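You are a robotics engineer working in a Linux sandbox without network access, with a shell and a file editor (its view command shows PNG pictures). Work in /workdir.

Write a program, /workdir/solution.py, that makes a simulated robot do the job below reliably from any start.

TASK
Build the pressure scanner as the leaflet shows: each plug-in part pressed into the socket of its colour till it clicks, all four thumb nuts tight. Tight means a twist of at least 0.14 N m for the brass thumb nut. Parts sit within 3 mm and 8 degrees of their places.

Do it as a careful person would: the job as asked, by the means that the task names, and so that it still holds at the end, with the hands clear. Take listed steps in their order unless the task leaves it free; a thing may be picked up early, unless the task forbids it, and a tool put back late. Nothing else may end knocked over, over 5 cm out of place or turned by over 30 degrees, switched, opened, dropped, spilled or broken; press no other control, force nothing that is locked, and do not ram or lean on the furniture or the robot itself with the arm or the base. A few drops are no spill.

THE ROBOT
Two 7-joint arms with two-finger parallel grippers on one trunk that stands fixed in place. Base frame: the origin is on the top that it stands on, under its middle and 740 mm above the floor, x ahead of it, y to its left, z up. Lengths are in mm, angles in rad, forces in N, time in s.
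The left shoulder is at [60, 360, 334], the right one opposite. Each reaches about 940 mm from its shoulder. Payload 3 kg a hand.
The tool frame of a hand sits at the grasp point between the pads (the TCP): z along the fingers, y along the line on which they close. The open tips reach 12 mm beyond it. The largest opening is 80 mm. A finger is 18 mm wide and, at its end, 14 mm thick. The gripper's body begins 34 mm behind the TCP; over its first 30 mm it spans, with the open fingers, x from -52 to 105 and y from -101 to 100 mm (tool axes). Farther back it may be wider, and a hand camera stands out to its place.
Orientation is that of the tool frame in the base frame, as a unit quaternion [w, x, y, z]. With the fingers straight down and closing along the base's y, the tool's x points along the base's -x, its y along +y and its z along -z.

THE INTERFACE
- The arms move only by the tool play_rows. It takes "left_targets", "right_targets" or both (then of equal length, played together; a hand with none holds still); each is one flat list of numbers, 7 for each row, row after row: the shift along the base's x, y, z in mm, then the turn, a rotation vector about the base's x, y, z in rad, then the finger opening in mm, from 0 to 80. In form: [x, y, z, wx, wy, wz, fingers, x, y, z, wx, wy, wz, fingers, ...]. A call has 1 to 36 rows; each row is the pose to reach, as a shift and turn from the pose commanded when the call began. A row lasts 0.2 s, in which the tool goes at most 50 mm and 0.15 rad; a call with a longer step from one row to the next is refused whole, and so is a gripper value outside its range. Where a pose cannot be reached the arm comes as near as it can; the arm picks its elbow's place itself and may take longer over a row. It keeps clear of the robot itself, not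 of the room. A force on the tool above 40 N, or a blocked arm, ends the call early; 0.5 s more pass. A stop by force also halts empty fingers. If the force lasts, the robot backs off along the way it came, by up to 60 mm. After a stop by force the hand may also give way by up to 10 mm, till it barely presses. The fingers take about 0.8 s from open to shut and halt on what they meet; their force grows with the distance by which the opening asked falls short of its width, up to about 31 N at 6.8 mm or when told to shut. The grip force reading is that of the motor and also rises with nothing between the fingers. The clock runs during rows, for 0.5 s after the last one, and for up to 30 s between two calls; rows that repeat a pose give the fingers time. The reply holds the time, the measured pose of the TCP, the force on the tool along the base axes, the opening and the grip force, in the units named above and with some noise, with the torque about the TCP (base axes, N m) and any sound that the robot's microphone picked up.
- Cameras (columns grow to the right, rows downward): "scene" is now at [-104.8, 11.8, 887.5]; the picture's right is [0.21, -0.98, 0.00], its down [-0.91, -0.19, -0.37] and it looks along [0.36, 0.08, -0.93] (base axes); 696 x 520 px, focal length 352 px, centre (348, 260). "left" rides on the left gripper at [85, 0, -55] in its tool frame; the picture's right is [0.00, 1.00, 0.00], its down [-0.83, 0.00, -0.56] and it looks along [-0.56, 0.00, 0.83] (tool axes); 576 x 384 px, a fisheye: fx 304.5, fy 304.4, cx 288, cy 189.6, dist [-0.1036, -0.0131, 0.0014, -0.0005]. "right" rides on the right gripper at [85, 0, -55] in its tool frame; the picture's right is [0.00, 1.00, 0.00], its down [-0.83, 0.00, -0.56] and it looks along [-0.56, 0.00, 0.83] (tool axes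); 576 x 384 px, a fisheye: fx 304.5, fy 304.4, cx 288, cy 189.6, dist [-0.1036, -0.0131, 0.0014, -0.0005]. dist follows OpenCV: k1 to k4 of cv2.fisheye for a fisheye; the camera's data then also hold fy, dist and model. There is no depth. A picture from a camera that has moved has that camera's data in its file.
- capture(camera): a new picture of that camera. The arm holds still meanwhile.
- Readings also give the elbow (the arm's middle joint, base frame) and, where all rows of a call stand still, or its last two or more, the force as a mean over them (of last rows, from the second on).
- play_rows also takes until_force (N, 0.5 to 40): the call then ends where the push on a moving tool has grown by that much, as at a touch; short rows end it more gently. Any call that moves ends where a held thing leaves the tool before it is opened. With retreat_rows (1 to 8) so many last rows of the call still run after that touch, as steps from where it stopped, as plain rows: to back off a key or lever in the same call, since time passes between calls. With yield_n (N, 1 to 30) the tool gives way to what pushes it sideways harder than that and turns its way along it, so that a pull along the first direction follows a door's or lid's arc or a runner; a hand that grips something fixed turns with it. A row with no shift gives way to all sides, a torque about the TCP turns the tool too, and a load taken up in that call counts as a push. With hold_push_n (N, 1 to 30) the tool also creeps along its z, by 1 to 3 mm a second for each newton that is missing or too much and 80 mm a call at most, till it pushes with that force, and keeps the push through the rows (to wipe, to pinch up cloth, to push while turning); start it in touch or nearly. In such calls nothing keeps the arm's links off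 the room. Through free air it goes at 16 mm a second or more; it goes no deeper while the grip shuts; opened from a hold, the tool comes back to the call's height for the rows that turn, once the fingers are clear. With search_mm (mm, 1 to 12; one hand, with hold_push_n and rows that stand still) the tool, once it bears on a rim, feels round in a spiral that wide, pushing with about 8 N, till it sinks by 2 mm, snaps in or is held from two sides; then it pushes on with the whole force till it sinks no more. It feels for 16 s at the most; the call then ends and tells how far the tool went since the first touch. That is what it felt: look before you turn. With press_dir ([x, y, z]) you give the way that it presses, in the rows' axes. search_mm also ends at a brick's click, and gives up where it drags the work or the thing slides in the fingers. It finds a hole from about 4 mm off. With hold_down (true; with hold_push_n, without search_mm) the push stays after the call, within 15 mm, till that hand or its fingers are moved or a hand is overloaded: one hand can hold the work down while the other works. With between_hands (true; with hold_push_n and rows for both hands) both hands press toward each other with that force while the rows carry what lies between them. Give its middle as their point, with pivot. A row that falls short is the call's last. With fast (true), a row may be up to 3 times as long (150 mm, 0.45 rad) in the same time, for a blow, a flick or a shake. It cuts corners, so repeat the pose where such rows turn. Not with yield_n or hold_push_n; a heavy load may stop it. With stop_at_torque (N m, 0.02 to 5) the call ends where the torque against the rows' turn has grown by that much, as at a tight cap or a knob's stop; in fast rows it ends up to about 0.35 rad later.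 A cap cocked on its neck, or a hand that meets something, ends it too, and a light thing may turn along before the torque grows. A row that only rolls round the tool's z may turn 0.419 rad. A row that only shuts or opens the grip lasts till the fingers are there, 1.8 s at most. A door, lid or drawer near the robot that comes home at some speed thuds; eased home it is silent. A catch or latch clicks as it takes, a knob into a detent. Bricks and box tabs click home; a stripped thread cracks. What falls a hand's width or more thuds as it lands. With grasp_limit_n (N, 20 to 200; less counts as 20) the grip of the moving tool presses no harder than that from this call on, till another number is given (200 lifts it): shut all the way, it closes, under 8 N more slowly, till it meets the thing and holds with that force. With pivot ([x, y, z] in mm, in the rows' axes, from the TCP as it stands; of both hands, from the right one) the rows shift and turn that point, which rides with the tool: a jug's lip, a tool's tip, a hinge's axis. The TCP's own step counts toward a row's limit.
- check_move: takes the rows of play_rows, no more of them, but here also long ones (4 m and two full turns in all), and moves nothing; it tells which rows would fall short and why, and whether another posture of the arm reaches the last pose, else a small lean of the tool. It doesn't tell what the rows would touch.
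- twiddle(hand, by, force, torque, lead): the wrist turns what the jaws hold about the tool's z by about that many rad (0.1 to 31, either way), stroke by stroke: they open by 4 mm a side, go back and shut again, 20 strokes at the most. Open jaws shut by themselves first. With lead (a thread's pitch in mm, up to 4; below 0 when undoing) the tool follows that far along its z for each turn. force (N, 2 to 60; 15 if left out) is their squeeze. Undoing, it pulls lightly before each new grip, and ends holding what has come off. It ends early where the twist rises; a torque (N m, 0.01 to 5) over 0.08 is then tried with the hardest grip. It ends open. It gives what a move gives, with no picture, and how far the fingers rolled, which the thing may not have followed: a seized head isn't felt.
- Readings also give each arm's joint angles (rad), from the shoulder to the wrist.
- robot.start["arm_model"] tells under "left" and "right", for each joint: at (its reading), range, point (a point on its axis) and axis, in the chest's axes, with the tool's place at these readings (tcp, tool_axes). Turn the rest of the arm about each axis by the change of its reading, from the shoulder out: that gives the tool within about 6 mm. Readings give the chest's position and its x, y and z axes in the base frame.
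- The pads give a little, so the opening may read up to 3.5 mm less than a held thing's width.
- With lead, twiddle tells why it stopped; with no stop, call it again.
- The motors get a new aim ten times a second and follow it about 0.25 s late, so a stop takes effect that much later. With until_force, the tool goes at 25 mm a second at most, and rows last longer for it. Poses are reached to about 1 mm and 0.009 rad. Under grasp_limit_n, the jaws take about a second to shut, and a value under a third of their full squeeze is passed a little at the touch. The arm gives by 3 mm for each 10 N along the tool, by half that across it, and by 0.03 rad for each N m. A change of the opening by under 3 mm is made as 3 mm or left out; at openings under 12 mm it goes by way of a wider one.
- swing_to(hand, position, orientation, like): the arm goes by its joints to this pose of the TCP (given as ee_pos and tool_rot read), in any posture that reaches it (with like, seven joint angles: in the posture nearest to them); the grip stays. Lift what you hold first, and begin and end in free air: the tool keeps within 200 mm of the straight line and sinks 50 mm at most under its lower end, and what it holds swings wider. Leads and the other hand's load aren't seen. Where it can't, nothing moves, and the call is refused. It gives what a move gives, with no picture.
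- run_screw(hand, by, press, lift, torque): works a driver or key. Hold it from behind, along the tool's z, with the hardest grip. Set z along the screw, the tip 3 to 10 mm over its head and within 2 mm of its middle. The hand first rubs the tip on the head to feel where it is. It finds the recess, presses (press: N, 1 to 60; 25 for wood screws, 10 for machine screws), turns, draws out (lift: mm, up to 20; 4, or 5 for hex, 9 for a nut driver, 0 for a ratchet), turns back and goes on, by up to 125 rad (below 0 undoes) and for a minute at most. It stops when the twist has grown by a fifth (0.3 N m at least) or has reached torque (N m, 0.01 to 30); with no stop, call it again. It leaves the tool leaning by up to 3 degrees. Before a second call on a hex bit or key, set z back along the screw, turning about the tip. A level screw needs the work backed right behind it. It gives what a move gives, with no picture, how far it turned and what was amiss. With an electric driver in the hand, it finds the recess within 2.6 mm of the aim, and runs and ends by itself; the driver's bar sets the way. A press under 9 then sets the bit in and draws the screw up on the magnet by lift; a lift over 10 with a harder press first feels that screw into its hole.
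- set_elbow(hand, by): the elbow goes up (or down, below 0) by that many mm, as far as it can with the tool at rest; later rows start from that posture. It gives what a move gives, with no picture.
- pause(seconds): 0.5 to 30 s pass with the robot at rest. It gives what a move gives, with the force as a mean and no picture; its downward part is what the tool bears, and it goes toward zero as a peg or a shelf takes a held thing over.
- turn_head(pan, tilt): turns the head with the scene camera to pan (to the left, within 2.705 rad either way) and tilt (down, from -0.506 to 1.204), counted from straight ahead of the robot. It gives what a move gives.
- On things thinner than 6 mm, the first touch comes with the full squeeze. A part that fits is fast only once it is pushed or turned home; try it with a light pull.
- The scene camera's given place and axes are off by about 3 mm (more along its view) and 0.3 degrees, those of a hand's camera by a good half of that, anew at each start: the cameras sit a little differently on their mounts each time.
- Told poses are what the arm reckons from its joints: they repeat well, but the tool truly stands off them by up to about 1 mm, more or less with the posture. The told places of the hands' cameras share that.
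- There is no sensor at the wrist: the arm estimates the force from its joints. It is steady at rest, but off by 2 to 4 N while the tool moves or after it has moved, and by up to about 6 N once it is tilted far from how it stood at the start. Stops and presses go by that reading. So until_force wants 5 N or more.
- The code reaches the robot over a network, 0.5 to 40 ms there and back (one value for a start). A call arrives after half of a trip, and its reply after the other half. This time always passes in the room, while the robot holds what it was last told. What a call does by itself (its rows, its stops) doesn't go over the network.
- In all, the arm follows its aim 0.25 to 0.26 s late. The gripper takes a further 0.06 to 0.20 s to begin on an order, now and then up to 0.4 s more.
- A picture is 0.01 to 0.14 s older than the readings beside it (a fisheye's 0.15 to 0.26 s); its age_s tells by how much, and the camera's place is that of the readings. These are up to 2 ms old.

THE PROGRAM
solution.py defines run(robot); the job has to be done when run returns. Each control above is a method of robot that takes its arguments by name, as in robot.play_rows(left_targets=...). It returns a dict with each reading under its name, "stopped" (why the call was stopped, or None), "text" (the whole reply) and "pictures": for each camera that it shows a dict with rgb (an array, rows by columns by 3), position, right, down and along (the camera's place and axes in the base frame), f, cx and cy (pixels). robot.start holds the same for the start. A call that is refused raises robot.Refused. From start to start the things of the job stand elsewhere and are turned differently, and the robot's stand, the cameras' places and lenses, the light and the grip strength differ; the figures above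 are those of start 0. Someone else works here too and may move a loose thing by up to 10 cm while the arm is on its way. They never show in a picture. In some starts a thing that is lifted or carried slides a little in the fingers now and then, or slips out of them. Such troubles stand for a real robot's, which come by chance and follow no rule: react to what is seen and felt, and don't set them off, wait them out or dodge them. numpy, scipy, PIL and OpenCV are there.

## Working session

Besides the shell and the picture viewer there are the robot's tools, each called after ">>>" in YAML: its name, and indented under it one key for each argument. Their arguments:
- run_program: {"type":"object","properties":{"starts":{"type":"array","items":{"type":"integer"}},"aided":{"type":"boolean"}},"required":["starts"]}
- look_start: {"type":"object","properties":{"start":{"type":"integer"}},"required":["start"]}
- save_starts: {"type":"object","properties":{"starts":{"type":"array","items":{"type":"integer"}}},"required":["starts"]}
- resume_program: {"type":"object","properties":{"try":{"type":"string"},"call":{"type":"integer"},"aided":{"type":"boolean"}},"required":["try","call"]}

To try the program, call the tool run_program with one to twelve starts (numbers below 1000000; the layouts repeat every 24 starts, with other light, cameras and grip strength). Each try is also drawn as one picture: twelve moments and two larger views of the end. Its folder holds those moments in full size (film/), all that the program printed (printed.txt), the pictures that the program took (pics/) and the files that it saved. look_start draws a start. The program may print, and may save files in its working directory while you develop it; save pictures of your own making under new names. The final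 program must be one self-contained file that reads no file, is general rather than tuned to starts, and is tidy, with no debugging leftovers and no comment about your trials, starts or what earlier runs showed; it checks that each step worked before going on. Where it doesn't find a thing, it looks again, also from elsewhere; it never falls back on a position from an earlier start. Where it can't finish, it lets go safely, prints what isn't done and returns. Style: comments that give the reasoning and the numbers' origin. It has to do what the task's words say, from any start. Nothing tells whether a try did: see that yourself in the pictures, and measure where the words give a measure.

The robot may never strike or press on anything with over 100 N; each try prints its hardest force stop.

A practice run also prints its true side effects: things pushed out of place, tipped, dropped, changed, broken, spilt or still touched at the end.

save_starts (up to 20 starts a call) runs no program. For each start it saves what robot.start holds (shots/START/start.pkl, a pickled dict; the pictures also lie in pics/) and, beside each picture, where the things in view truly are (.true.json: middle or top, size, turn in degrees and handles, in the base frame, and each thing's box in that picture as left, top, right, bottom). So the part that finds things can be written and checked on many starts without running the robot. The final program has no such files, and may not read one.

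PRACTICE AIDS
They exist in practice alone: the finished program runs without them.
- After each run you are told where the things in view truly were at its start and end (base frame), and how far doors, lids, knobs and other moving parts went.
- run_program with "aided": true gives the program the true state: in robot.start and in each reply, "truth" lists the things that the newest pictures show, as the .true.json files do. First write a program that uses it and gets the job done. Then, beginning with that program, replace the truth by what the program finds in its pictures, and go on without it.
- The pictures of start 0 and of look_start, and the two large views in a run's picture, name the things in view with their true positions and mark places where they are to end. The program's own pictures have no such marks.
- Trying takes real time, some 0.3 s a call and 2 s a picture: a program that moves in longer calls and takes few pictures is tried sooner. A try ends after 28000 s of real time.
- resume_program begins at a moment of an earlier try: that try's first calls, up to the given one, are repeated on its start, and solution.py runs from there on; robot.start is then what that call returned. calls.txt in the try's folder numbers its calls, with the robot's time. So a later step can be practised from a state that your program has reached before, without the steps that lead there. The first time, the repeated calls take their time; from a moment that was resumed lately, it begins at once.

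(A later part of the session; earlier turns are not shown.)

```bash
cd /workdir && cat src/50_arm.py src/60_motion.py src/70_space.py
```

```text
# ----------------------------------------------------------------------------------- kinematics

# Link lengths as they follow from robot.start["arm_model"]: upper arm, offset of the elbow,
# forearm, offset of the wrist, and wrist to TCP.
UPPER_ARM, ELBOW_OFFSET, FOREARM, WRIST_OFFSET, HAND_LENGTH = 316, 82.5, 384, 88, 207
RELAXED = np.array([0, -0.2, 0, 2.2, 0, 1.1, -0.785])  # elbow up, tool down, last joint centred


def bead_row(link, start, end, radius, count):
    return [[link, *point, radius] for point in np.linspace(start, end, count)]


# The arm as balls (link, x, y, z, radius), measured in pictures of it. The links are
# 0 shoulder, 1 upper arm, 2 and 3 the two sides of the elbow, 4 forearm, 5 wrist, 6 hand.
BALLS = np.array(
    bead_row(0, (0, -75, 0), (0, -25, -120), 55, 3)
    + bead_row(1, (0, 75, 0), (0, 0, 150), 55, 4)
    + bead_row(2, (-82, 0, -100), (0, 56, 0), 55, 4)
    + bead_row(3, (0, -56, 0), (-82, 0, 110), 55, 4)
    + bead_row(4, (0, 0, -235), (0, 20, -195), 55, 2)
    + bead_row(4, (0, 65, -140), (0, 90, -60), 36, 3)
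    + bead_row(4, (0, 78, 0), (0, 78, 0), 52, 1)
    + bead_row(5, (0, 0, 0), (-50, 0, 0), 50, 2)
    + bead_row(5, (-88, 0, -40), (-88, 0, 70), 46, 4))


def hand_points(gap):
    """Points all over the hand's surface in the tool frame, closest together on the fingers."""
    body = grid([-19, 0, 19], spread(-101, 101, 12), [-35, -55, -78, -100])
    small_box = grid([-52, -40, -28], [-16, 0, 16], [-44, -62, -79])
    lens = [[x, y, z] for x, z in ((76, -62), (87, -54), (98, -47), (110, -66), (90, -81), (55, -78))
            for y in (-13, 0, 13)]
    handle = grid([-20, 20], [-100, -70, 70, 92], [-125, -145])
    tips = grid(spread(-9, 9, 3), gap / 2 + spread(0, 14, 3.5), [TIP, 4, -2, -8])
    roots = np.vstack([grid([-10, 0, 10], gap / 2 + np.array([out - 10, out]), [z])
                       for out, z in ((19, -15), (24, -22), (26, -30))])
    fingers = np.vstack([tips, roots])
    return np.vstack([fingers, fingers * [1, -1, 1], body, small_box, lens, handle])


TIP = 12  # the fingertips reach this far beyond the TCP


def body_distance(points):
    """Distance from the parts of the robot that never move: the mast and the arms' feet."""
    radial = np.hypot(points[..., 0], points[..., 1])
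    drum = box_distance(np.stack([radial, points[..., 2]], -1), (-50, -50), (50, 80))
    plate = box_distance(points, (-110, -29, 80), (64, 29, 102))
    upright = points + np.multiply.outer(0.13 * np.maximum(points[..., 2] - 100, 0), X)  # it leans back
    nearest = np.minimum(np.minimum(drum, plate), box_distance(upright, (-45, -18, 0), (10, 18, 1000)))
    aside = np.abs(points[..., 1]) - 360
    column = np.stack([np.hypot(points[..., 0] - 60, aside), points[..., 2]], -1)
    foot = np.stack([points[..., 0] - 60, aside, points[..., 2]], -1)
    for part in (box_distance(column, (-58, -50), (58, 260)),
                 box_distance(foot, (-105, -35, -50), (25, 35, 100)) - 40,
                 box_distance(foot, (-125, -62, -50), (42, 62, -12)) - 30):
        nearest = np.minimum(nearest, part)
    return nearest


class Chain:
    """Kinematics of one arm. Joint angles are as the robot reads them."""

    def __init__(self, model, chest):
        self.shoulder = np.add(model["point"][0], chest)
        self.low, self.high = np.array(model["range"]).T
        sense = np.sign(model["axis"][0][2])  # one arm counts its rolling joints the other way
        self.sense = np.array([sense, 1, sense, 1, sense, 1, sense])

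    def links(self, joints):
        """Poses of the seven links, the last being the tool; for one posture or a stack."""
        angles = np.moveaxis(joints * self.sense, -1, 0)
        steps = (self.shoulder, 0 * X, UPPER_ARM * Z, 0 * X, FOREARM * Z - ELBOW_OFFSET * X, 0 * X,
                 HAND_LENGTH * Z - WRIST_OFFSET * X)
        pose, poses = np.eye(4), []
        for index, (step, angle) in enumerate(zip(steps, angles)):
            pose = pose @ pose_of(step, rotation(np.multiply.outer(angle, Y if index % 2 else Z)))
            if index == 2:
                pose = pose @ pose_of(ELBOW_OFFSET * X)
            poses.append(pose)
        return np.stack(poses, -3)

    def postures(self, tools, rolls):
        """Inverse kinematics in closed form, for each tool pose and each angle of the last joint.

        Gives two postures (wrist bent either way) for each angle, NaN where there is none.
        """
        def dot(a, b):
            return (a * b).sum(-1, keepdims=True)

        tool_x, tool_y, tool_z, tcp = (tools[:, None, :3, k] for k in range(4))
        q7 = np.tile(rolls * self.sense[6], 2)[..., None]
        bend = np.repeat([1, -1], np.shape(rolls)[-1])[:, None]
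        x6, y6 = np.sin(q7) * tool_y - np.cos(q7) * tool_x, np.sin(q7) * tool_x + np.cos(q7) * tool_y
        reach = tcp - HAND_LENGTH * tool_z - WRIST_OFFSET * x6 - self.shoulder
        with np.errstate(invalid="ignore"):
            # The distance from shoulder to wrist fixes the elbow's angle.
            a = 2 * (FOREARM * UPPER_ARM - ELBOW_OFFSET ** 2)
            b = 2 * ELBOW_OFFSET * (FOREARM + UPPER_ARM)
            rest = dot(reach, reach) - UPPER_ARM ** 2 - FOREARM ** 2 - 2 * ELBOW_OFFSET ** 2
            q4 = math.atan2(b, a) + np.arccos(rest / math.hypot(a, b))
            # That fixes the forearm's angle to this line, and it is square to joint 6.
            along = UPPER_ARM * np.cos(q4) + ELBOW_OFFSET * np.sin(q4) + FOREARM
            across = ELBOW_OFFSET * (np.cos(q4) - 1) - UPPER_ARM * np.sin(q4)
            u, v = dot(reach, x6), dot(reach, tool_z)
            q6 = np.arctan2(u, v) - bend * np.arccos(along / np.hypot(u, v))
        fore = np.sin(q6) * x6 + np.cos(q6) * tool_z
        x4 = (reach - along * fore) / across
        y4 = np.cross(fore, x4)
        upper = np.cos(q4) * fore - np.sin(q4) * x4
        # Of the shoulder's two ways to point the upper arm, take the one that twists it less.
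        y2 = unit(np.cross(Z, upper))
        y2 = y2 * np.where(dot(y2, y4) < 0, -1, 1)
        q1 = np.arctan2(-y2[..., :1], y2[..., 1:2])
        q2 = np.arctan2(dot(np.cross(Z, upper), y2), upper[..., 2:])
        q3 = np.arctan2(dot(np.cross(y2, y4), upper), dot(y2, y4))
        q5 = np.arctan2(dot(np.cross(y4, y6), fore), dot(y4, y6))
        return np.concatenate(np.broadcast_arrays(q1, q2, q3, q4, q5, q6, q7), -1) * self.sense


    def balls(self, joints):
        """Middles of the arm's BALLS, for one posture or a stack."""
        links = self.links(joints)[..., BALLS[:, 0].astype(int), :, :]
        middles = BALLS[:, None, 1:4] * [1, self.sense[0], 1]  # the arms are mirror images
        return placed(links, middles)[..., 0, :]

    def strain(self, joints):
        """How awkward postures are: infinite near a joint's limit or with the wrist turned over."""
        margin = np.minimum(joints - self.low, self.high - joints)
        strain = np.square(joints - RELAXED) @ [0.1, 0.1, 0.6, 0, 0.5, 0, 0.02]
        # The elbow is all but straight at 0.5 rad, long before its limit.
        margin[..., 3] = np.minimum(margin[..., 3], joints[..., 3] - 0.55)
        strain = strain + 30 * np.square(np.maximum(0.35 - margin, 0)).sum(-1)
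        usable = (margin.min(-1) > 0.1) & (np.abs(joints[..., 4]) < 1.7) & (joints[..., 5] > 0)
        return np.where(usable, strain, np.inf)

    def solve(self, tools, near=None):
        """The best posture for each tool pose, and its strain; with near, close to that posture."""
        rolls = spread(self.low[6], self.high[6], 0.05)
        for _ in range(2):  # twice, as an upright upper arm twists a lot for a little roll
            options = self.postures(tools, rolls)
            strains = self.strain(options)
            ranks = strains + (0 if near is None else 3 * np.square(options - near[..., None, :]).sum(-1))
            best = np.arange(len(tools)), np.where(np.isnan(ranks), np.inf, ranks).argmin(1)
            rolls = options[best][:, 6:] + spread(-0.05, 0.05, 0.002)
        return np.nan_to_num(options[best]), strains[best]

# --------------------------------------------------------------------------------------- motion

OPEN = 80
TOUCH = 6  # just above the 2 to 4 N by which a moving arm misjudges its force
DOWN = np.diag([-1.0, 1.0, -1.0])


class Setback(Exception):
    """A step did not work out; the caller looks again and retries."""


class Impasse(Exception):
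    """The job cannot be finished."""


def hand_axes(yaw, pitch=0.0):
    """Fingers down, turned by yaw, then pitched about their closing line (camera going up)."""
    return rotation(np.multiply.outer(yaw, Z)) @ DOWN @ rotation(np.multiply.outer(pitch, Y))


class Link:
    """The calls to the robot, with its newest readings and the sounds heard so far."""

    def __init__(self, robot):
        self.robot, self.readings, self.sounds = robot, robot.start, []

    def call(self, control, **arguments):
        self.readings = getattr(self.robot, control)(**arguments)
        if self.readings.get("heard"):
            self.sounds.append(str(self.readings["heard"]))
        return self.readings["stopped"]


class Arm:
    """One arm with its hand and camera. Its moves return why they were stopped, or None."""

    def __init__(self, link, side):
        self.link, self.side = link, side
        self.chain = Chain(link.readings["arm_model"][side], link.readings["chest position"])
        self.aim = self.tool  # the commanded pose, from which rows count
        self.opening = OPEN
        self.mount, self.table = np.eye(4), None  # what the first survey tells of its camera
        self.held = None  # the Grasp in which it holds a part

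    def reading(self, name):
        return np.array(self.link.readings[f"{self.side}_{name}"], float)

    @property
    def tool(self):
        axes = Rotation.from_quat(np.roll(self.reading("tool_rot"), -1)).as_matrix()
        return pose_of(self.reading("ee_pos"), axes)

    @property
    def joints(self):
        return self.reading("joint angles")

    @property
    def gap(self):
        return float(self.reading("finger_gap"))

    @property
    def load(self):
        """Points of the held part in the tool frame."""
        return placed(self.held.hold, self.held.kind.shape.points[::9]) if self.held else np.zeros((0, 3))

    def _play(self, shift, turn, count, **options):
        rows = np.linspace(0, 1, count + 1)[1:, None] * np.concatenate([shift, turn])
        targets = np.column_stack([rows, np.full(count, self.opening)]).ravel().tolist()
        stopped = self.link.call("play_rows", **{f"{self.side}_targets": targets}, **options)
        self.aim = nudged(self.aim, rows[-1])
        if stopped or distance(self.aim, self.tool) > 2:  # twice what the arm may miss a pose by
            self.aim = self.tool
        return stopped

    def move(self, goal, step=30, **options):
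        """Goes straight to the pose, step mm a row."""
        shift, turn = goal[:3, 3] - self.aim[:3, 3], turn_between(self.aim, goal)
        count = math.ceil(max(np.linalg.norm(shift) / step, np.linalg.norm(turn) / 0.12, 1))
        return self._play(shift, turn, min(count, 36), **options)

    def feel(self, goal, step=3):
        """Goes slowly toward the pose till it touches something; returns by how much it is short."""
        way = unit(goal[:3, 3] - self.aim[:3, 3])
        self.move(goal, step, until_force=TOUCH)
        return float((goal[:3, 3] - self.tool[:3, 3]) @ way)

    def stay(self, rows=1, **options):
        return self._play(np.zeros(3), np.zeros(3), rows, **options)

    def roll(self, angle, shift=np.zeros(3), step=0.4, **options):
        """Turns about the fingers' direction, clockwise as seen from the wrist."""
        return self._play(shift, angle * self.aim[:3, 2], max(math.ceil(abs(angle) / step), 1), **options)

    def grip(self, opening):
        self.opening = opening
        return self.stay()

    def swing(self, joints, splits=5):
        """Goes straight in the joints. The robot refuses some long swings, but takes their halves."""
        goal = self.chain.links(joints)[-1]
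        orientation = np.roll(Rotation.from_matrix(goal[:3, :3]).as_quat(), 1)
        try:
            stopped = self.link.call("swing_to", hand=self.side, position=goal[:3, 3].tolist(),
                                     orientation=orientation.tolist(), like=joints.tolist())
        except self.link.robot.Refused:
            if not splits:
                raise Setback("the arm finds no way") from None
            return self.swing((self.joints + joints) / 2, splits - 1) or self.swing(joints, splits - 1)
        self.aim = self.tool if stopped else goal
        return stopped

    def look(self):
        time.sleep(0.5)  # the arm settles, and a fisheye's picture is up to 0.26 s old
        picture = self.link.robot.capture(camera=self.side)["pictures"][self.side]
        return View(picture, self.gap, self.mount, self.table)


# ---------------------------------------------------------------------------------------- space

CLUTTER = 28  # no small part, rail or holder on the table is taller
SHYNESS = 15  # the robot keeps about this much farther from itself than from other things
PARKED = np.array([-0.8, -0.6, 0, 2.3, 0, 1.44, -0.4])  # high up and turned outward


def ball_distance(points, middles, radii):
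    squares = np.square(points).sum(-1)[..., None] + np.square(middles).sum(-1)[..., None, :]
    squares -= 2 * points @ np.swapaxes(middles, -1, -2)
    return (np.sqrt(np.abs(squares)) - radii).min(-1)


def tightness(room, least, ample):
    """A cost for having only so much room: nothing when ample, 4 at the least, infinite below."""
    return np.where(room < least, np.inf, 4 * np.square(np.maximum(ample - room, 0) / (ample - least)))


class Space:
    """Knows what stands in the way, and takes the arms around it while the other one is parked."""

    def __init__(self, arms):
        self.arms = arms
        self.things = {}  # name: (shape, pose) of the large things
        self.floor = CLUTTER  # travelling hands stay above this
        self.mishaps = []  # (arm, tool pose) that were tried in vain

    def other(self, arm):
        return self.arms[arm is self.arms[0]]

    def things_but(self, name):
        return [thing for key, thing in self.things.items() if key != name]

    def distance(self, points, but=None):
        """How far points are from the large things."""
        nearest = np.full(points.shape[:-1], np.inf)
        for shape, pose in self.things_but(but):
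            local = (points - pose[:3, 3]) @ pose[:3, :3]
            room = box_distance(local, *shape.bounds)
            close = room < 40
            room[close] = np.min([box_distance(local[close], *box) for box in shape.solids], 0)
            nearest = np.minimum(nearest, room)
        return nearest

    def arm_clearance(self, arm, joints, others=PARKED):
        """For each posture, the least room round the arm's links and between hand and robot."""
        balls, radii, inner_links = arm.chain.balls(joints), BALLS[:, 4], BALLS[:, 0] < 2
        hand = placed(arm.chain.links(joints)[:, -1], hand_points(OPEN / 2)[::-3])
        chain = self.other(arm).chain
        # A ball of 125 mm, 70 mm behind the TCP, holds the other hand with its camera.
        other = np.vstack([chain.balls(others), placed(chain.links(others)[-1], -70 * Z[None])]), np.append(radii, 125)
        outer = balls[:, ~inner_links]
        rooms = [np.minimum(self.distance(outer), outer[..., 2] - CLUTTER) - radii[~inner_links],
                 body_distance(outer) - radii[~inner_links] - SHYNESS,
                 ball_distance(balls, *other) - radii - SHYNESS,
                 np.minimum(ball_distance(hand, *other), body_distance(hand)) - SHYNESS,
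                 ball_distance(hand, balls[:, inner_links], radii[inner_links]) - SHYNESS]
        return np.hstack(rooms).min(1)

    def clearance(self, arm, joints, others=PARKED):
        """For each posture in free air, the least room round arm, hand and load."""
        hand = placed(arm.chain.links(joints)[:, -1], np.vstack([hand_points(arm.gap), arm.load]))
        room = np.minimum(self.distance(hand), hand[..., 2] - self.floor).min(1)
        return np.minimum(room, self.arm_clearance(arm, joints, others))

    def reach(self, arm, tools):
        """A posture for each tool pose, and a cost for how awkward it is to get there."""
        joints, cost = arm.chain.solve(tools)
        cost += 0.2 * np.abs(joints - arm.joints).max(1) + 0.5 * self.is_parked(arm)
        cost += tightness(self.arm_clearance(arm, joints), 0, 40)
        for tried in (tool for who, tool in self.mishaps if who is arm):
            difference = (tools - tried)[:, :3] / [0.4, 0.4, 0.4, 30]
            cost += 6 * np.exp(-np.square(difference).sum((1, 2)))
        return joints, cost

    def route(self, arm, goal):
        """Postures to swing through: straight if there is room, else by way of higher ones."""
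        start = arm.joints

        def room(*stops):
            legs = [np.linspace(a, b, math.ceil(np.abs(b - a).max() / 0.04) + 1) for a, b in zip(stops, stops[1:])]
            return self.clearance(arm, np.vstack(legs), self.other(arm).joints).min()

        def raised(joints, rise):
            via, strain = arm.chain.solve(shifted(arm.chain.links(joints)[-1:], rise * Z), joints)
            return via[0] if np.isfinite(strain[0]) else joints

        def ways():
            middle = (start + goal) / 2
            yield []
            for rise in (25, 60, 130):
                yield [raised(middle, rise)]
                yield [raised(start, rise), raised(goal, rise)]
            for lean in (0.2, -0.3):
                hub = np.array([middle[0] + middle[2], lean, 0, 1.9 - lean, 0, 1.24, middle[6]])
                yield [hub]
                yield [raised(start, 100), hub, raised(goal, 100)]

        # Where it starts or ends in a narrow place, it only must not get narrower.
        needed, tried = min(20, room(start, start) - 2, room(goal, goal) - 2), []
        for way in ways():
            tried.append((room(start, *way, goal), [*way, goal]))
            if tried[-1][0] >= needed:
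                break
        widest, stops = max(tried, key=lambda option: option[0])
        if widest < min(needed, 8):
            raise Setback("there is no free way for the arm")
        return stops

    def travel(self, arm, goal):
        if goal is not PARKED:
            self.park(self.other(arm))
        try:
            for joints in self.route(arm, goal):
                if arm.swing(joints):
                    raise Setback("the arm was stopped on its way")
        except Setback:
            self.mishaps.append((arm, arm.chain.links(goal)[-1]))
            raise

    def is_parked(self, arm):
        return np.abs(arm.joints - PARKED).max() < 0.3

    def park(self, arm):
        if not self.is_parked(arm):
            self.travel(arm, PARKED)

    def go_to_best(self, arms, tools, costs=0.0):
        """Takes one of the arms to the best of the tool poses in free air; returns which to which."""
        options = []
        for arm in arms:
            joints, effort = self.reach(arm, tools)
            total = costs + effort + tightness(self.clearance(arm, joints), 6, 25)
            options.append((total.min(), arm, total.argmin(), joints[total.argmin()]))
        cost, arm, index, joints = min(options, key=lambda option: option[0])
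        if not np.isfinite(cost):
            raise Setback("there is no room for the hand")
        self.travel(arm, joints)
        return arm, index
```

```bash
cd /workdir && cat src/75_lookout.py src/80_grasp.py
```

```text
# ------------------------------------------------------------------------------- looking around

# From 410 mm up, above the leaflet, these views overlap on all of the table that the arms reach.
SURVEY = {"right": [(170, -520), (430, -420), (430, -120), (170, -170)],
          "left": [(400, 400), (430, 130), (170, 170)]}
PLUMB = 0.6  # the hand's pitch at which its camera looks straight down
STRAY = 130  # a part may have been moved by 10 cm, or have tumbled about as far


class Lookout:
    """Finds things with the hand cameras."""

    def __init__(self, space):
        self.space = space
        self.overview = []  # the views of the last survey
        self.work = BASE  # the base with all that is built on it
        self.loose_boards = [SENSOR_BOARD, LOGGER_BOARD]
        self.hint = None  # where the wanted part was last seen or let go
        self.emptied = []  # where parts were taken from since the survey
        self.duds = []  # (name, place) where such a part was sought in vain

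    def look_at(self, target, reach, pitches, arms=None, yaws=circle(16), away_from=None):
        """A view of the target from that far off, best with the first of the hand's pitches."""
        choices = grid(yaws, pitches)
        axes = hand_axes(*choices.T)
        eyes = target - reach * axes @ CAMERA[:3, 2]
        costs = 2 * np.abs(choices[:, 1] - pitches[0])
        if away_from is not None:
            costs += 30 * np.maximum(unit(eyes - target) @ unit(away_from - target) - 0.83, 0)
        sight = np.linspace(target, eyes, 12)[4:]
        costs[np.minimum(self.space.distance(sight), body_distance(sight)).min(0) < 10] = np.inf
        tools = pose_of(eyes - axes @ CAMERA[:3, 3], axes)
        return self.space.go_to_best(arms or self.space.arms, tools, costs)[0].look()

    def first_survey(self):
        """The same as survey, while the leaflet's place and the cameras' quirks are unknown."""
        self.space.floor = 275  # the leaflet is 265 high
        for arm in self.space.arms:
            arm.move(shifted(arm.aim, max(340 - arm.aim[2, 3], 0) * Z))
            arm.move(shifted(arm.aim, min(540 - arm.aim[0, 3], 0) * X))  # away from the wall
        self.survey()
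        self.space.floor = CLUTTER

    def survey(self, offset=np.zeros(3)):
        """Looks over the whole table and places the large things."""
        overview = []
        for arm in self.space.arms:
            views = [self.look_at([x, y, 0] + offset, 410, [PLUMB], [arm], [-0.3, 0, 0.3]) for x, y in SURVEY[arm.side]]
            if arm.table is None:
                arm.mount, arm.table = find_mount(views), table_tone(views)
                for view in views:
                    view.pose, view.table = view.told @ arm.mount, arm.table
            overview += views
        self.overview, self.emptied = overview, []
        leaflet = find_leaflet(overview)
        self.space.things["leaflet"] = LEAFLET, leaflet
        for kind in [self.work, *self.loose_boards]:
            self.place_large(kind, overview, (0, -500), (650, 500))
        if BASE.name not in self.space.things:
            raise Setback("the base is not to be seen")
        # A wall runs behind the leaflet. To the left lies another kit with a leaflet of its own.
        wall, left = leaflet[0, 3] + 210, self.base_pose[1, 3] + 450
        room = Shape(2000).block((wall + 500, 0), (1000, 4000), 0, 2000, None)
        room.block((700, left + 500), (1000, 1000), 0, 60, None).block((900, left + 600), (1000, 1000), 0, 270, None)
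        self.space.things["room"] = room, np.eye(4)

    @property
    def base_pose(self):
        return self.space.things[BASE.name][1]

    def place_large(self, kind, views, low, high):
        """Seeks the base or a board between two corners and notes its pose; tells if it did."""
        places, clearness = spots(kind, views, self.space.things_but(kind.name), low, high, [12, 40])
        for place in places[np.argsort(-clearness)[:3]]:
            match = locate(kind, sorted(views, key=lambda view: np.linalg.norm(view.eye - place))[:3], place)
            if match.quality > kind.least:
                self.space.things[kind.name] = kind.shape, match.pose
                return True
        return False

    def candidates(self, kind, views, low, high, heights, near=None):
        """Spots of the kind, the likeliest first."""
        places, clearness = spots(kind, views, self.space.things_but(kind.name), low, high, heights)
        for name, dud in self.duds:
            clearness -= 0.25 * (name == kind.name) * (np.linalg.norm((places - dud)[:, :2], axis=1) < 12)
        if near is not None:
            clearness -= np.minimum(np.linalg.norm((places - near)[:, :2], axis=1) / 100, 0.3)
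        return list(places[np.argsort(-clearness)])

    def inspect(self, kind, spot):
        """Looks closely, from two sides, for a part at or near a spot; returns its Match or None."""
        reach = 230 if kind.large else 185
        for _ in range(2):
            aim, above = spot, self.look_at(spot, reach, [PLUMB, 0.3, 0.9, 0])
            around = self.candidates(kind, [above], spot - STRAY, spot + STRAY, [spot[2]], spot)
            if not around:
                self.duds.append((kind.name, aim))
                return None
            spot = around[0]
            if np.linalg.norm(spot - aim) < 40:
                break
            self.duds.append((kind.name, aim))
        views = [above, self.look_at(spot, reach - 20, [0, 0.3, PLUMB, 0.9], away_from=above.eye)]
        span = 4 * kind.patch
        for place in self.candidates(kind, views, spot - span, spot + span, spread(6, 72, 6), spot)[:2]:
            match = locate(kind, views, place)
            if match.quality > kind.least:
                return match
        self.duds.append((kind.name, spot))
        return None

    def find(self, kind):
        """The Match of a loose part of this kind. Surveys the table anew, from elsewhere, if need be."""
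        for effort in range(4):
            if effort:
                self.survey(40 * rotation(2.1 * effort * Z)[1])
            # The kit's parts lie nearer to its base than the other kit does, unless they strayed.
            middle, spare = self.base_pose[1, 3], 60 * effort
            corners = (-120, middle - 600 - spare), (650, middle + 420 + spare)
            places = [place for place in self.candidates(kind, self.overview, *corners, [12, 20, 45][:2 + effort])
                      if all(np.linalg.norm((place - gone)[:2]) > 12 for gone in self.emptied)]
            if self.hint is not None:
                places.insert(0, self.hint)
            for place in places[:3 + effort]:
                match, self.hint = self.inspect(kind, place), None
                if match:
                    self.hint = centre_of(kind, match.pose)
                    return match
        raise Impasse(f"no {kind.name} is to be found")


# ------------------------------------------------------------------------------------- grasping

PINCH = 6  # the pads bear best this far beyond the TCP
RISE = 50  # the hand hovers this far above a grasp, which lifts a part over the CLUTTER
# Near the table the hand pitches only so far, before its camera or its other side touches.
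LOWEST_PITCH, HIGHEST_PITCH = -0.56, 0.86
PITCHES = (0, 0.22, -0.22, 0.45, -0.4, 0.65, LOWEST_PITCH, HIGHEST_PITCH)
ROCKING = 0.2  # a part let go this far from upright rocks onto its foot; it topples from 0.38 on
DETOUR = 4  # the cost of having to lay a part down and grip it again


class Grasp(typing.NamedTuple):
    kind: Kind
    hold: np.ndarray  # the part's pose in the tool frame
    width: float
    opening: float
    pitch: float  # the hand's pitch for laying the part down, as nearly upright as may be
    square: bool  # whether the part can be fitted as it is held
    cost: float


def grasps(kind, pose):
    """All ways to grip a part at this pose, the plainest first, without regard to what is near."""
    upright = pose[2, 2] > 0.9
    sides = [(hand_axes(heading), kind.widths[int(abs(math.cos(heading)) > 0.5)], kind.pinch)
             for heading in circle(kind.turns if kind.round and upright else 4)]
    if not upright:  # it may also be taken by its ends, though only to move it
        sides += [(rotation(turn * math.pi / 2 * X), kind.shape.bounds[1, 2], kind.shape.middle) for turn in (-1, 1)]
    body = min(kind.shape.solids, key=lambda box: box_distance(kind.pinch - 2 * Z, *box))
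    top = placed(pose, grid(*body.T))[:, 2].max()
    found = []
    for axes, width, pinch in sides:
        heights = (pose[:3, :3] @ axes)[2]
        if not width or abs(heights[1]) > 0.75:
            continue
        by_ends = abs(axes[2, 1]) > 0.5
        for lean in PITCHES:
            pitch = lean if upright else math.remainder(lean + math.atan2(-heights[0], -heights[2]), 2 * math.pi)
            # Laid down, it is so many quarter turns from upright; the fewer the better.
            quarters = [round(pitch / (math.pi / 2))]
            if not by_ends:
                quarters += [k for k in (-1, 0, 1)
                             if LOWEST_PITCH - ROCKING < pitch - k * math.pi / 2 < HIGHEST_PITCH + ROCKING]
            left = min(quarters, key=abs)
            laying = np.clip(pitch - left * math.pi / 2, LOWEST_PITCH, HIGHEST_PITCH)
            square = upright and lean == 0
            cost = 2 * abs(lean) + DETOUR * (0 if square else 2.2 if by_ends else 1 + abs(left))
            tool = pose @ pose_of(pinch, axes @ rotation(pitch * Y)) @ pose_of(-PINCH * Z)
            lowest = placed(tool, hand_points(width + 8))[:, 2].min()
            for rise, slide, spare in grid([0, 3, 6, 10], [0, -4, 4], [8, 5]):
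                lift = rise + max(1.5 - lowest, 0)
                if not rise or (top - lowest - lift >= 4.4 and not kind.large):  # the pads must overlap it
                    moved = shifted(tool, lift * Z + slide * unit(np.cross(tool[:3, 1], Z)))
                    found.append(Grasp(kind, inverse(moved) @ pose, width, width + spare, laying, square,
                                       cost + 0.3 * rise + 0.3 * abs(slide) + 0.2 * (8 - spare)))
    return sorted(found, key=lambda grasp: grasp.cost)


class Clutter:
    """Tells from pictures where a hand would meet the small things on the table.

    What is seen against the bare table is free air, and so is what lies above the foam or a rail
    against which it is seen. Things of known shape are left out: they are avoided by that shape.
    """

    UNSEEN = 1e4

    def __init__(self, views, things):
        self.views, self.ceilings = views, []
        for view in views:
            shades = view.shades
            ceiling = np.select([shades["table"] > 0.5, shades["pink"] > 0.3, shades["black"] > 0.1],
                                [0, 12.5, 14.5], CLUTTER).astype(np.float32)
            ceiling = cv2.morphologyEx(ceiling, cv2.MORPH_OPEN, np.ones((3, 3)))  # rims mix two shades
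            ceiling = np.dstack([ceiling, cv2.dilate(ceiling, np.ones((7, 7)))])
            for shape, pose in things:
                paint(ceiling, view, pose, shape.solids, (self.UNSEEN, self.UNSEEN))
            ceiling[view.open < 1] = self.UNSEEN
            self.ceilings.append(ceiling)

    def cost(self, hands):
        """For each set of points: a high cost for those in something, a low one for those close by."""
        low = hands[..., 2] < CLUTTER
        ceiling = np.min([sample(ceiling, view.project(hands[low]).round())
                          for view, ceiling in zip(self.views, self.ceilings)], 0)
        depth = np.zeros(low.shape + (2,))
        depth[low] = np.clip((ceiling - hands[low][:, 2:]) / 4, 0, 1) * (ceiling < self.UNSEEN)
        return np.sqrt(depth.sum(1)) @ [2.5, 0.4]


def hands_at(tools, openings):
    closed, per_mm = hand_points(0), hand_points(1) - hand_points(0)
    return placed(tools, closed + np.multiply.outer(openings, per_mm))


def fittings(space, grasp, seat):
    """The tool poses that put a part held like this on its seat, with a cost for lack of room."""
    tools = seat @ level_pose(0 * Z, circle(grasp.kind.turns)) @ inverse(grasp.hold)
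    hands = hands_at(tools, grasp.width + 5)
    around = space.distance(hands, BASE.name).min(1)
    return tools, tightness(space.distance(hands).min(1), 0, 6) / 2 + tightness(around, 3, 25)


def choose_grasp(space, kind, match, seat):
    """The best Grasp for a part, with the arm for it and that arm's posture above the part."""
    options = grasps(kind, match.pose)
    clutter = Clutter(match.views, [(kind.shape, match.pose), *space.things_but("room")])

    @functools.lru_cache(maxsize=None)
    def fitting_cost(arm, heading):
        hold = inverse(pose_of(kind.pinch + PINCH * Z, hand_axes(heading)))
        width = kind.widths[int(abs(math.cos(heading)) > 0.5)]
        tools, costs = fittings(space, options[0]._replace(hold=hold, width=width), seat)
        return (costs + space.reach(arm, tools)[1]).min()

    best = (np.inf,)
    for start in range(0, len(options), 100):
        batch = options[start:start + 100]
        if batch[0].cost + 1 > best[0]:
            break
        tools = match.pose @ inverse(np.array([grasp.hold for grasp in batch]))
        hands = hands_at(tools, np.array([grasp.opening for grasp in batch]))
        costs = np.array([grasp.cost for grasp in batch]) + clutter.cost(hands)
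        # The fingers may come close to things; the rest of the hand is known less well.
        room = space.distance(hands, kind.name) * np.where(hand_points(0)[:, 2] > -10, 3, 1)
        costs += tightness(room.min(1), 2, 15)
        for arm in space.arms:
            joints, effort = space.reach(arm, above(tools, RISE))
            total = costs + np.maximum(effort, space.reach(arm, tools)[1])
            for index in np.flatnonzero(total < best[0]):
                grasp, cost = batch[index], total[index]
                if grasp.square:
                    onward = fitting_cost(arm, 0 if kind.round else round(yaw_of(grasp.hold) + math.pi, 2)) / 2
                    grasp, cost = grasp._replace(square=onward < np.inf), cost + min(onward, DETOUR + 1)
                if cost < best[0]:
                    best = cost, grasp, arm, joints[index]
    if best[0] == np.inf:
        raise Setback(f"no hand can get at the {kind.name}")
    return best[1:]


def above(tools, height):
    """Tool poses raised as steeply as may be without moving the pads sideways."""
    closing = tools[..., :3, 1]
    return shifted(tools, height * unit(Z - closing[..., 2:] * closing))


def layings(lookout, arm):
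    """Tool poses that lay the held part on a clear piece of the table, and their costs."""
    grasp, views = arm.held, lookout.overview
    xs, ys = np.arange(0, 640, 5), np.arange(-800, 600, 5)
    bare = plan_view(views, [view.shades["table"] for view in views], xs, ys, 5) > 0.6
    room = 5 * cv2.distanceTransform(np.pad(bare, 1).astype(np.uint8), cv2.DIST_L2, 5)[1:-1:5, 1:-1:5].ravel()
    places = grid(xs[::5], ys[::5], [0])
    room = np.minimum(room, lookout.space.distance(places)) - np.abs(grasp.kind.shape.bounds[:, :2]).max()
    outward = places - arm.chain.shoulder * [1, 1, 0]
    # The arm is at its handiest some 420 mm from its shoulder.
    costs = tightness(room, 10, 70) + np.square((np.linalg.norm(outward, axis=1) - 420) / 120)
    costs += tightness(np.minimum(body_distance(places + 60 * Z), lookout.space.distance(places + 90 * Z)), 30, 130)
    costs += np.linalg.norm(places - arm.tool[:3, 3], axis=1) / 400
    chosen, swivel = np.repeat(np.argsort(costs)[:25], 5), np.tile([0, -0.5, 0.5, -1, 1], 25)
    axes = hand_axes(np.arctan2(outward[chosen, 1], outward[chosen, 0]) + swivel, grasp.pitch)
    tools = on_table(grasp.kind, pose_of(places[chosen], axes @ grasp.hold[:3, :3])) @ inverse(grasp.hold)
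    hands = hands_at(tools, grasp.width + 12)
    lift = np.maximum(1.5 - hands[..., 2:].min(1), 0) * Z
    return shifted(tools, lift), costs[chosen] + np.abs(swivel) / 2 + Clutter(views, []).cost(hands + lift[:, None])
```

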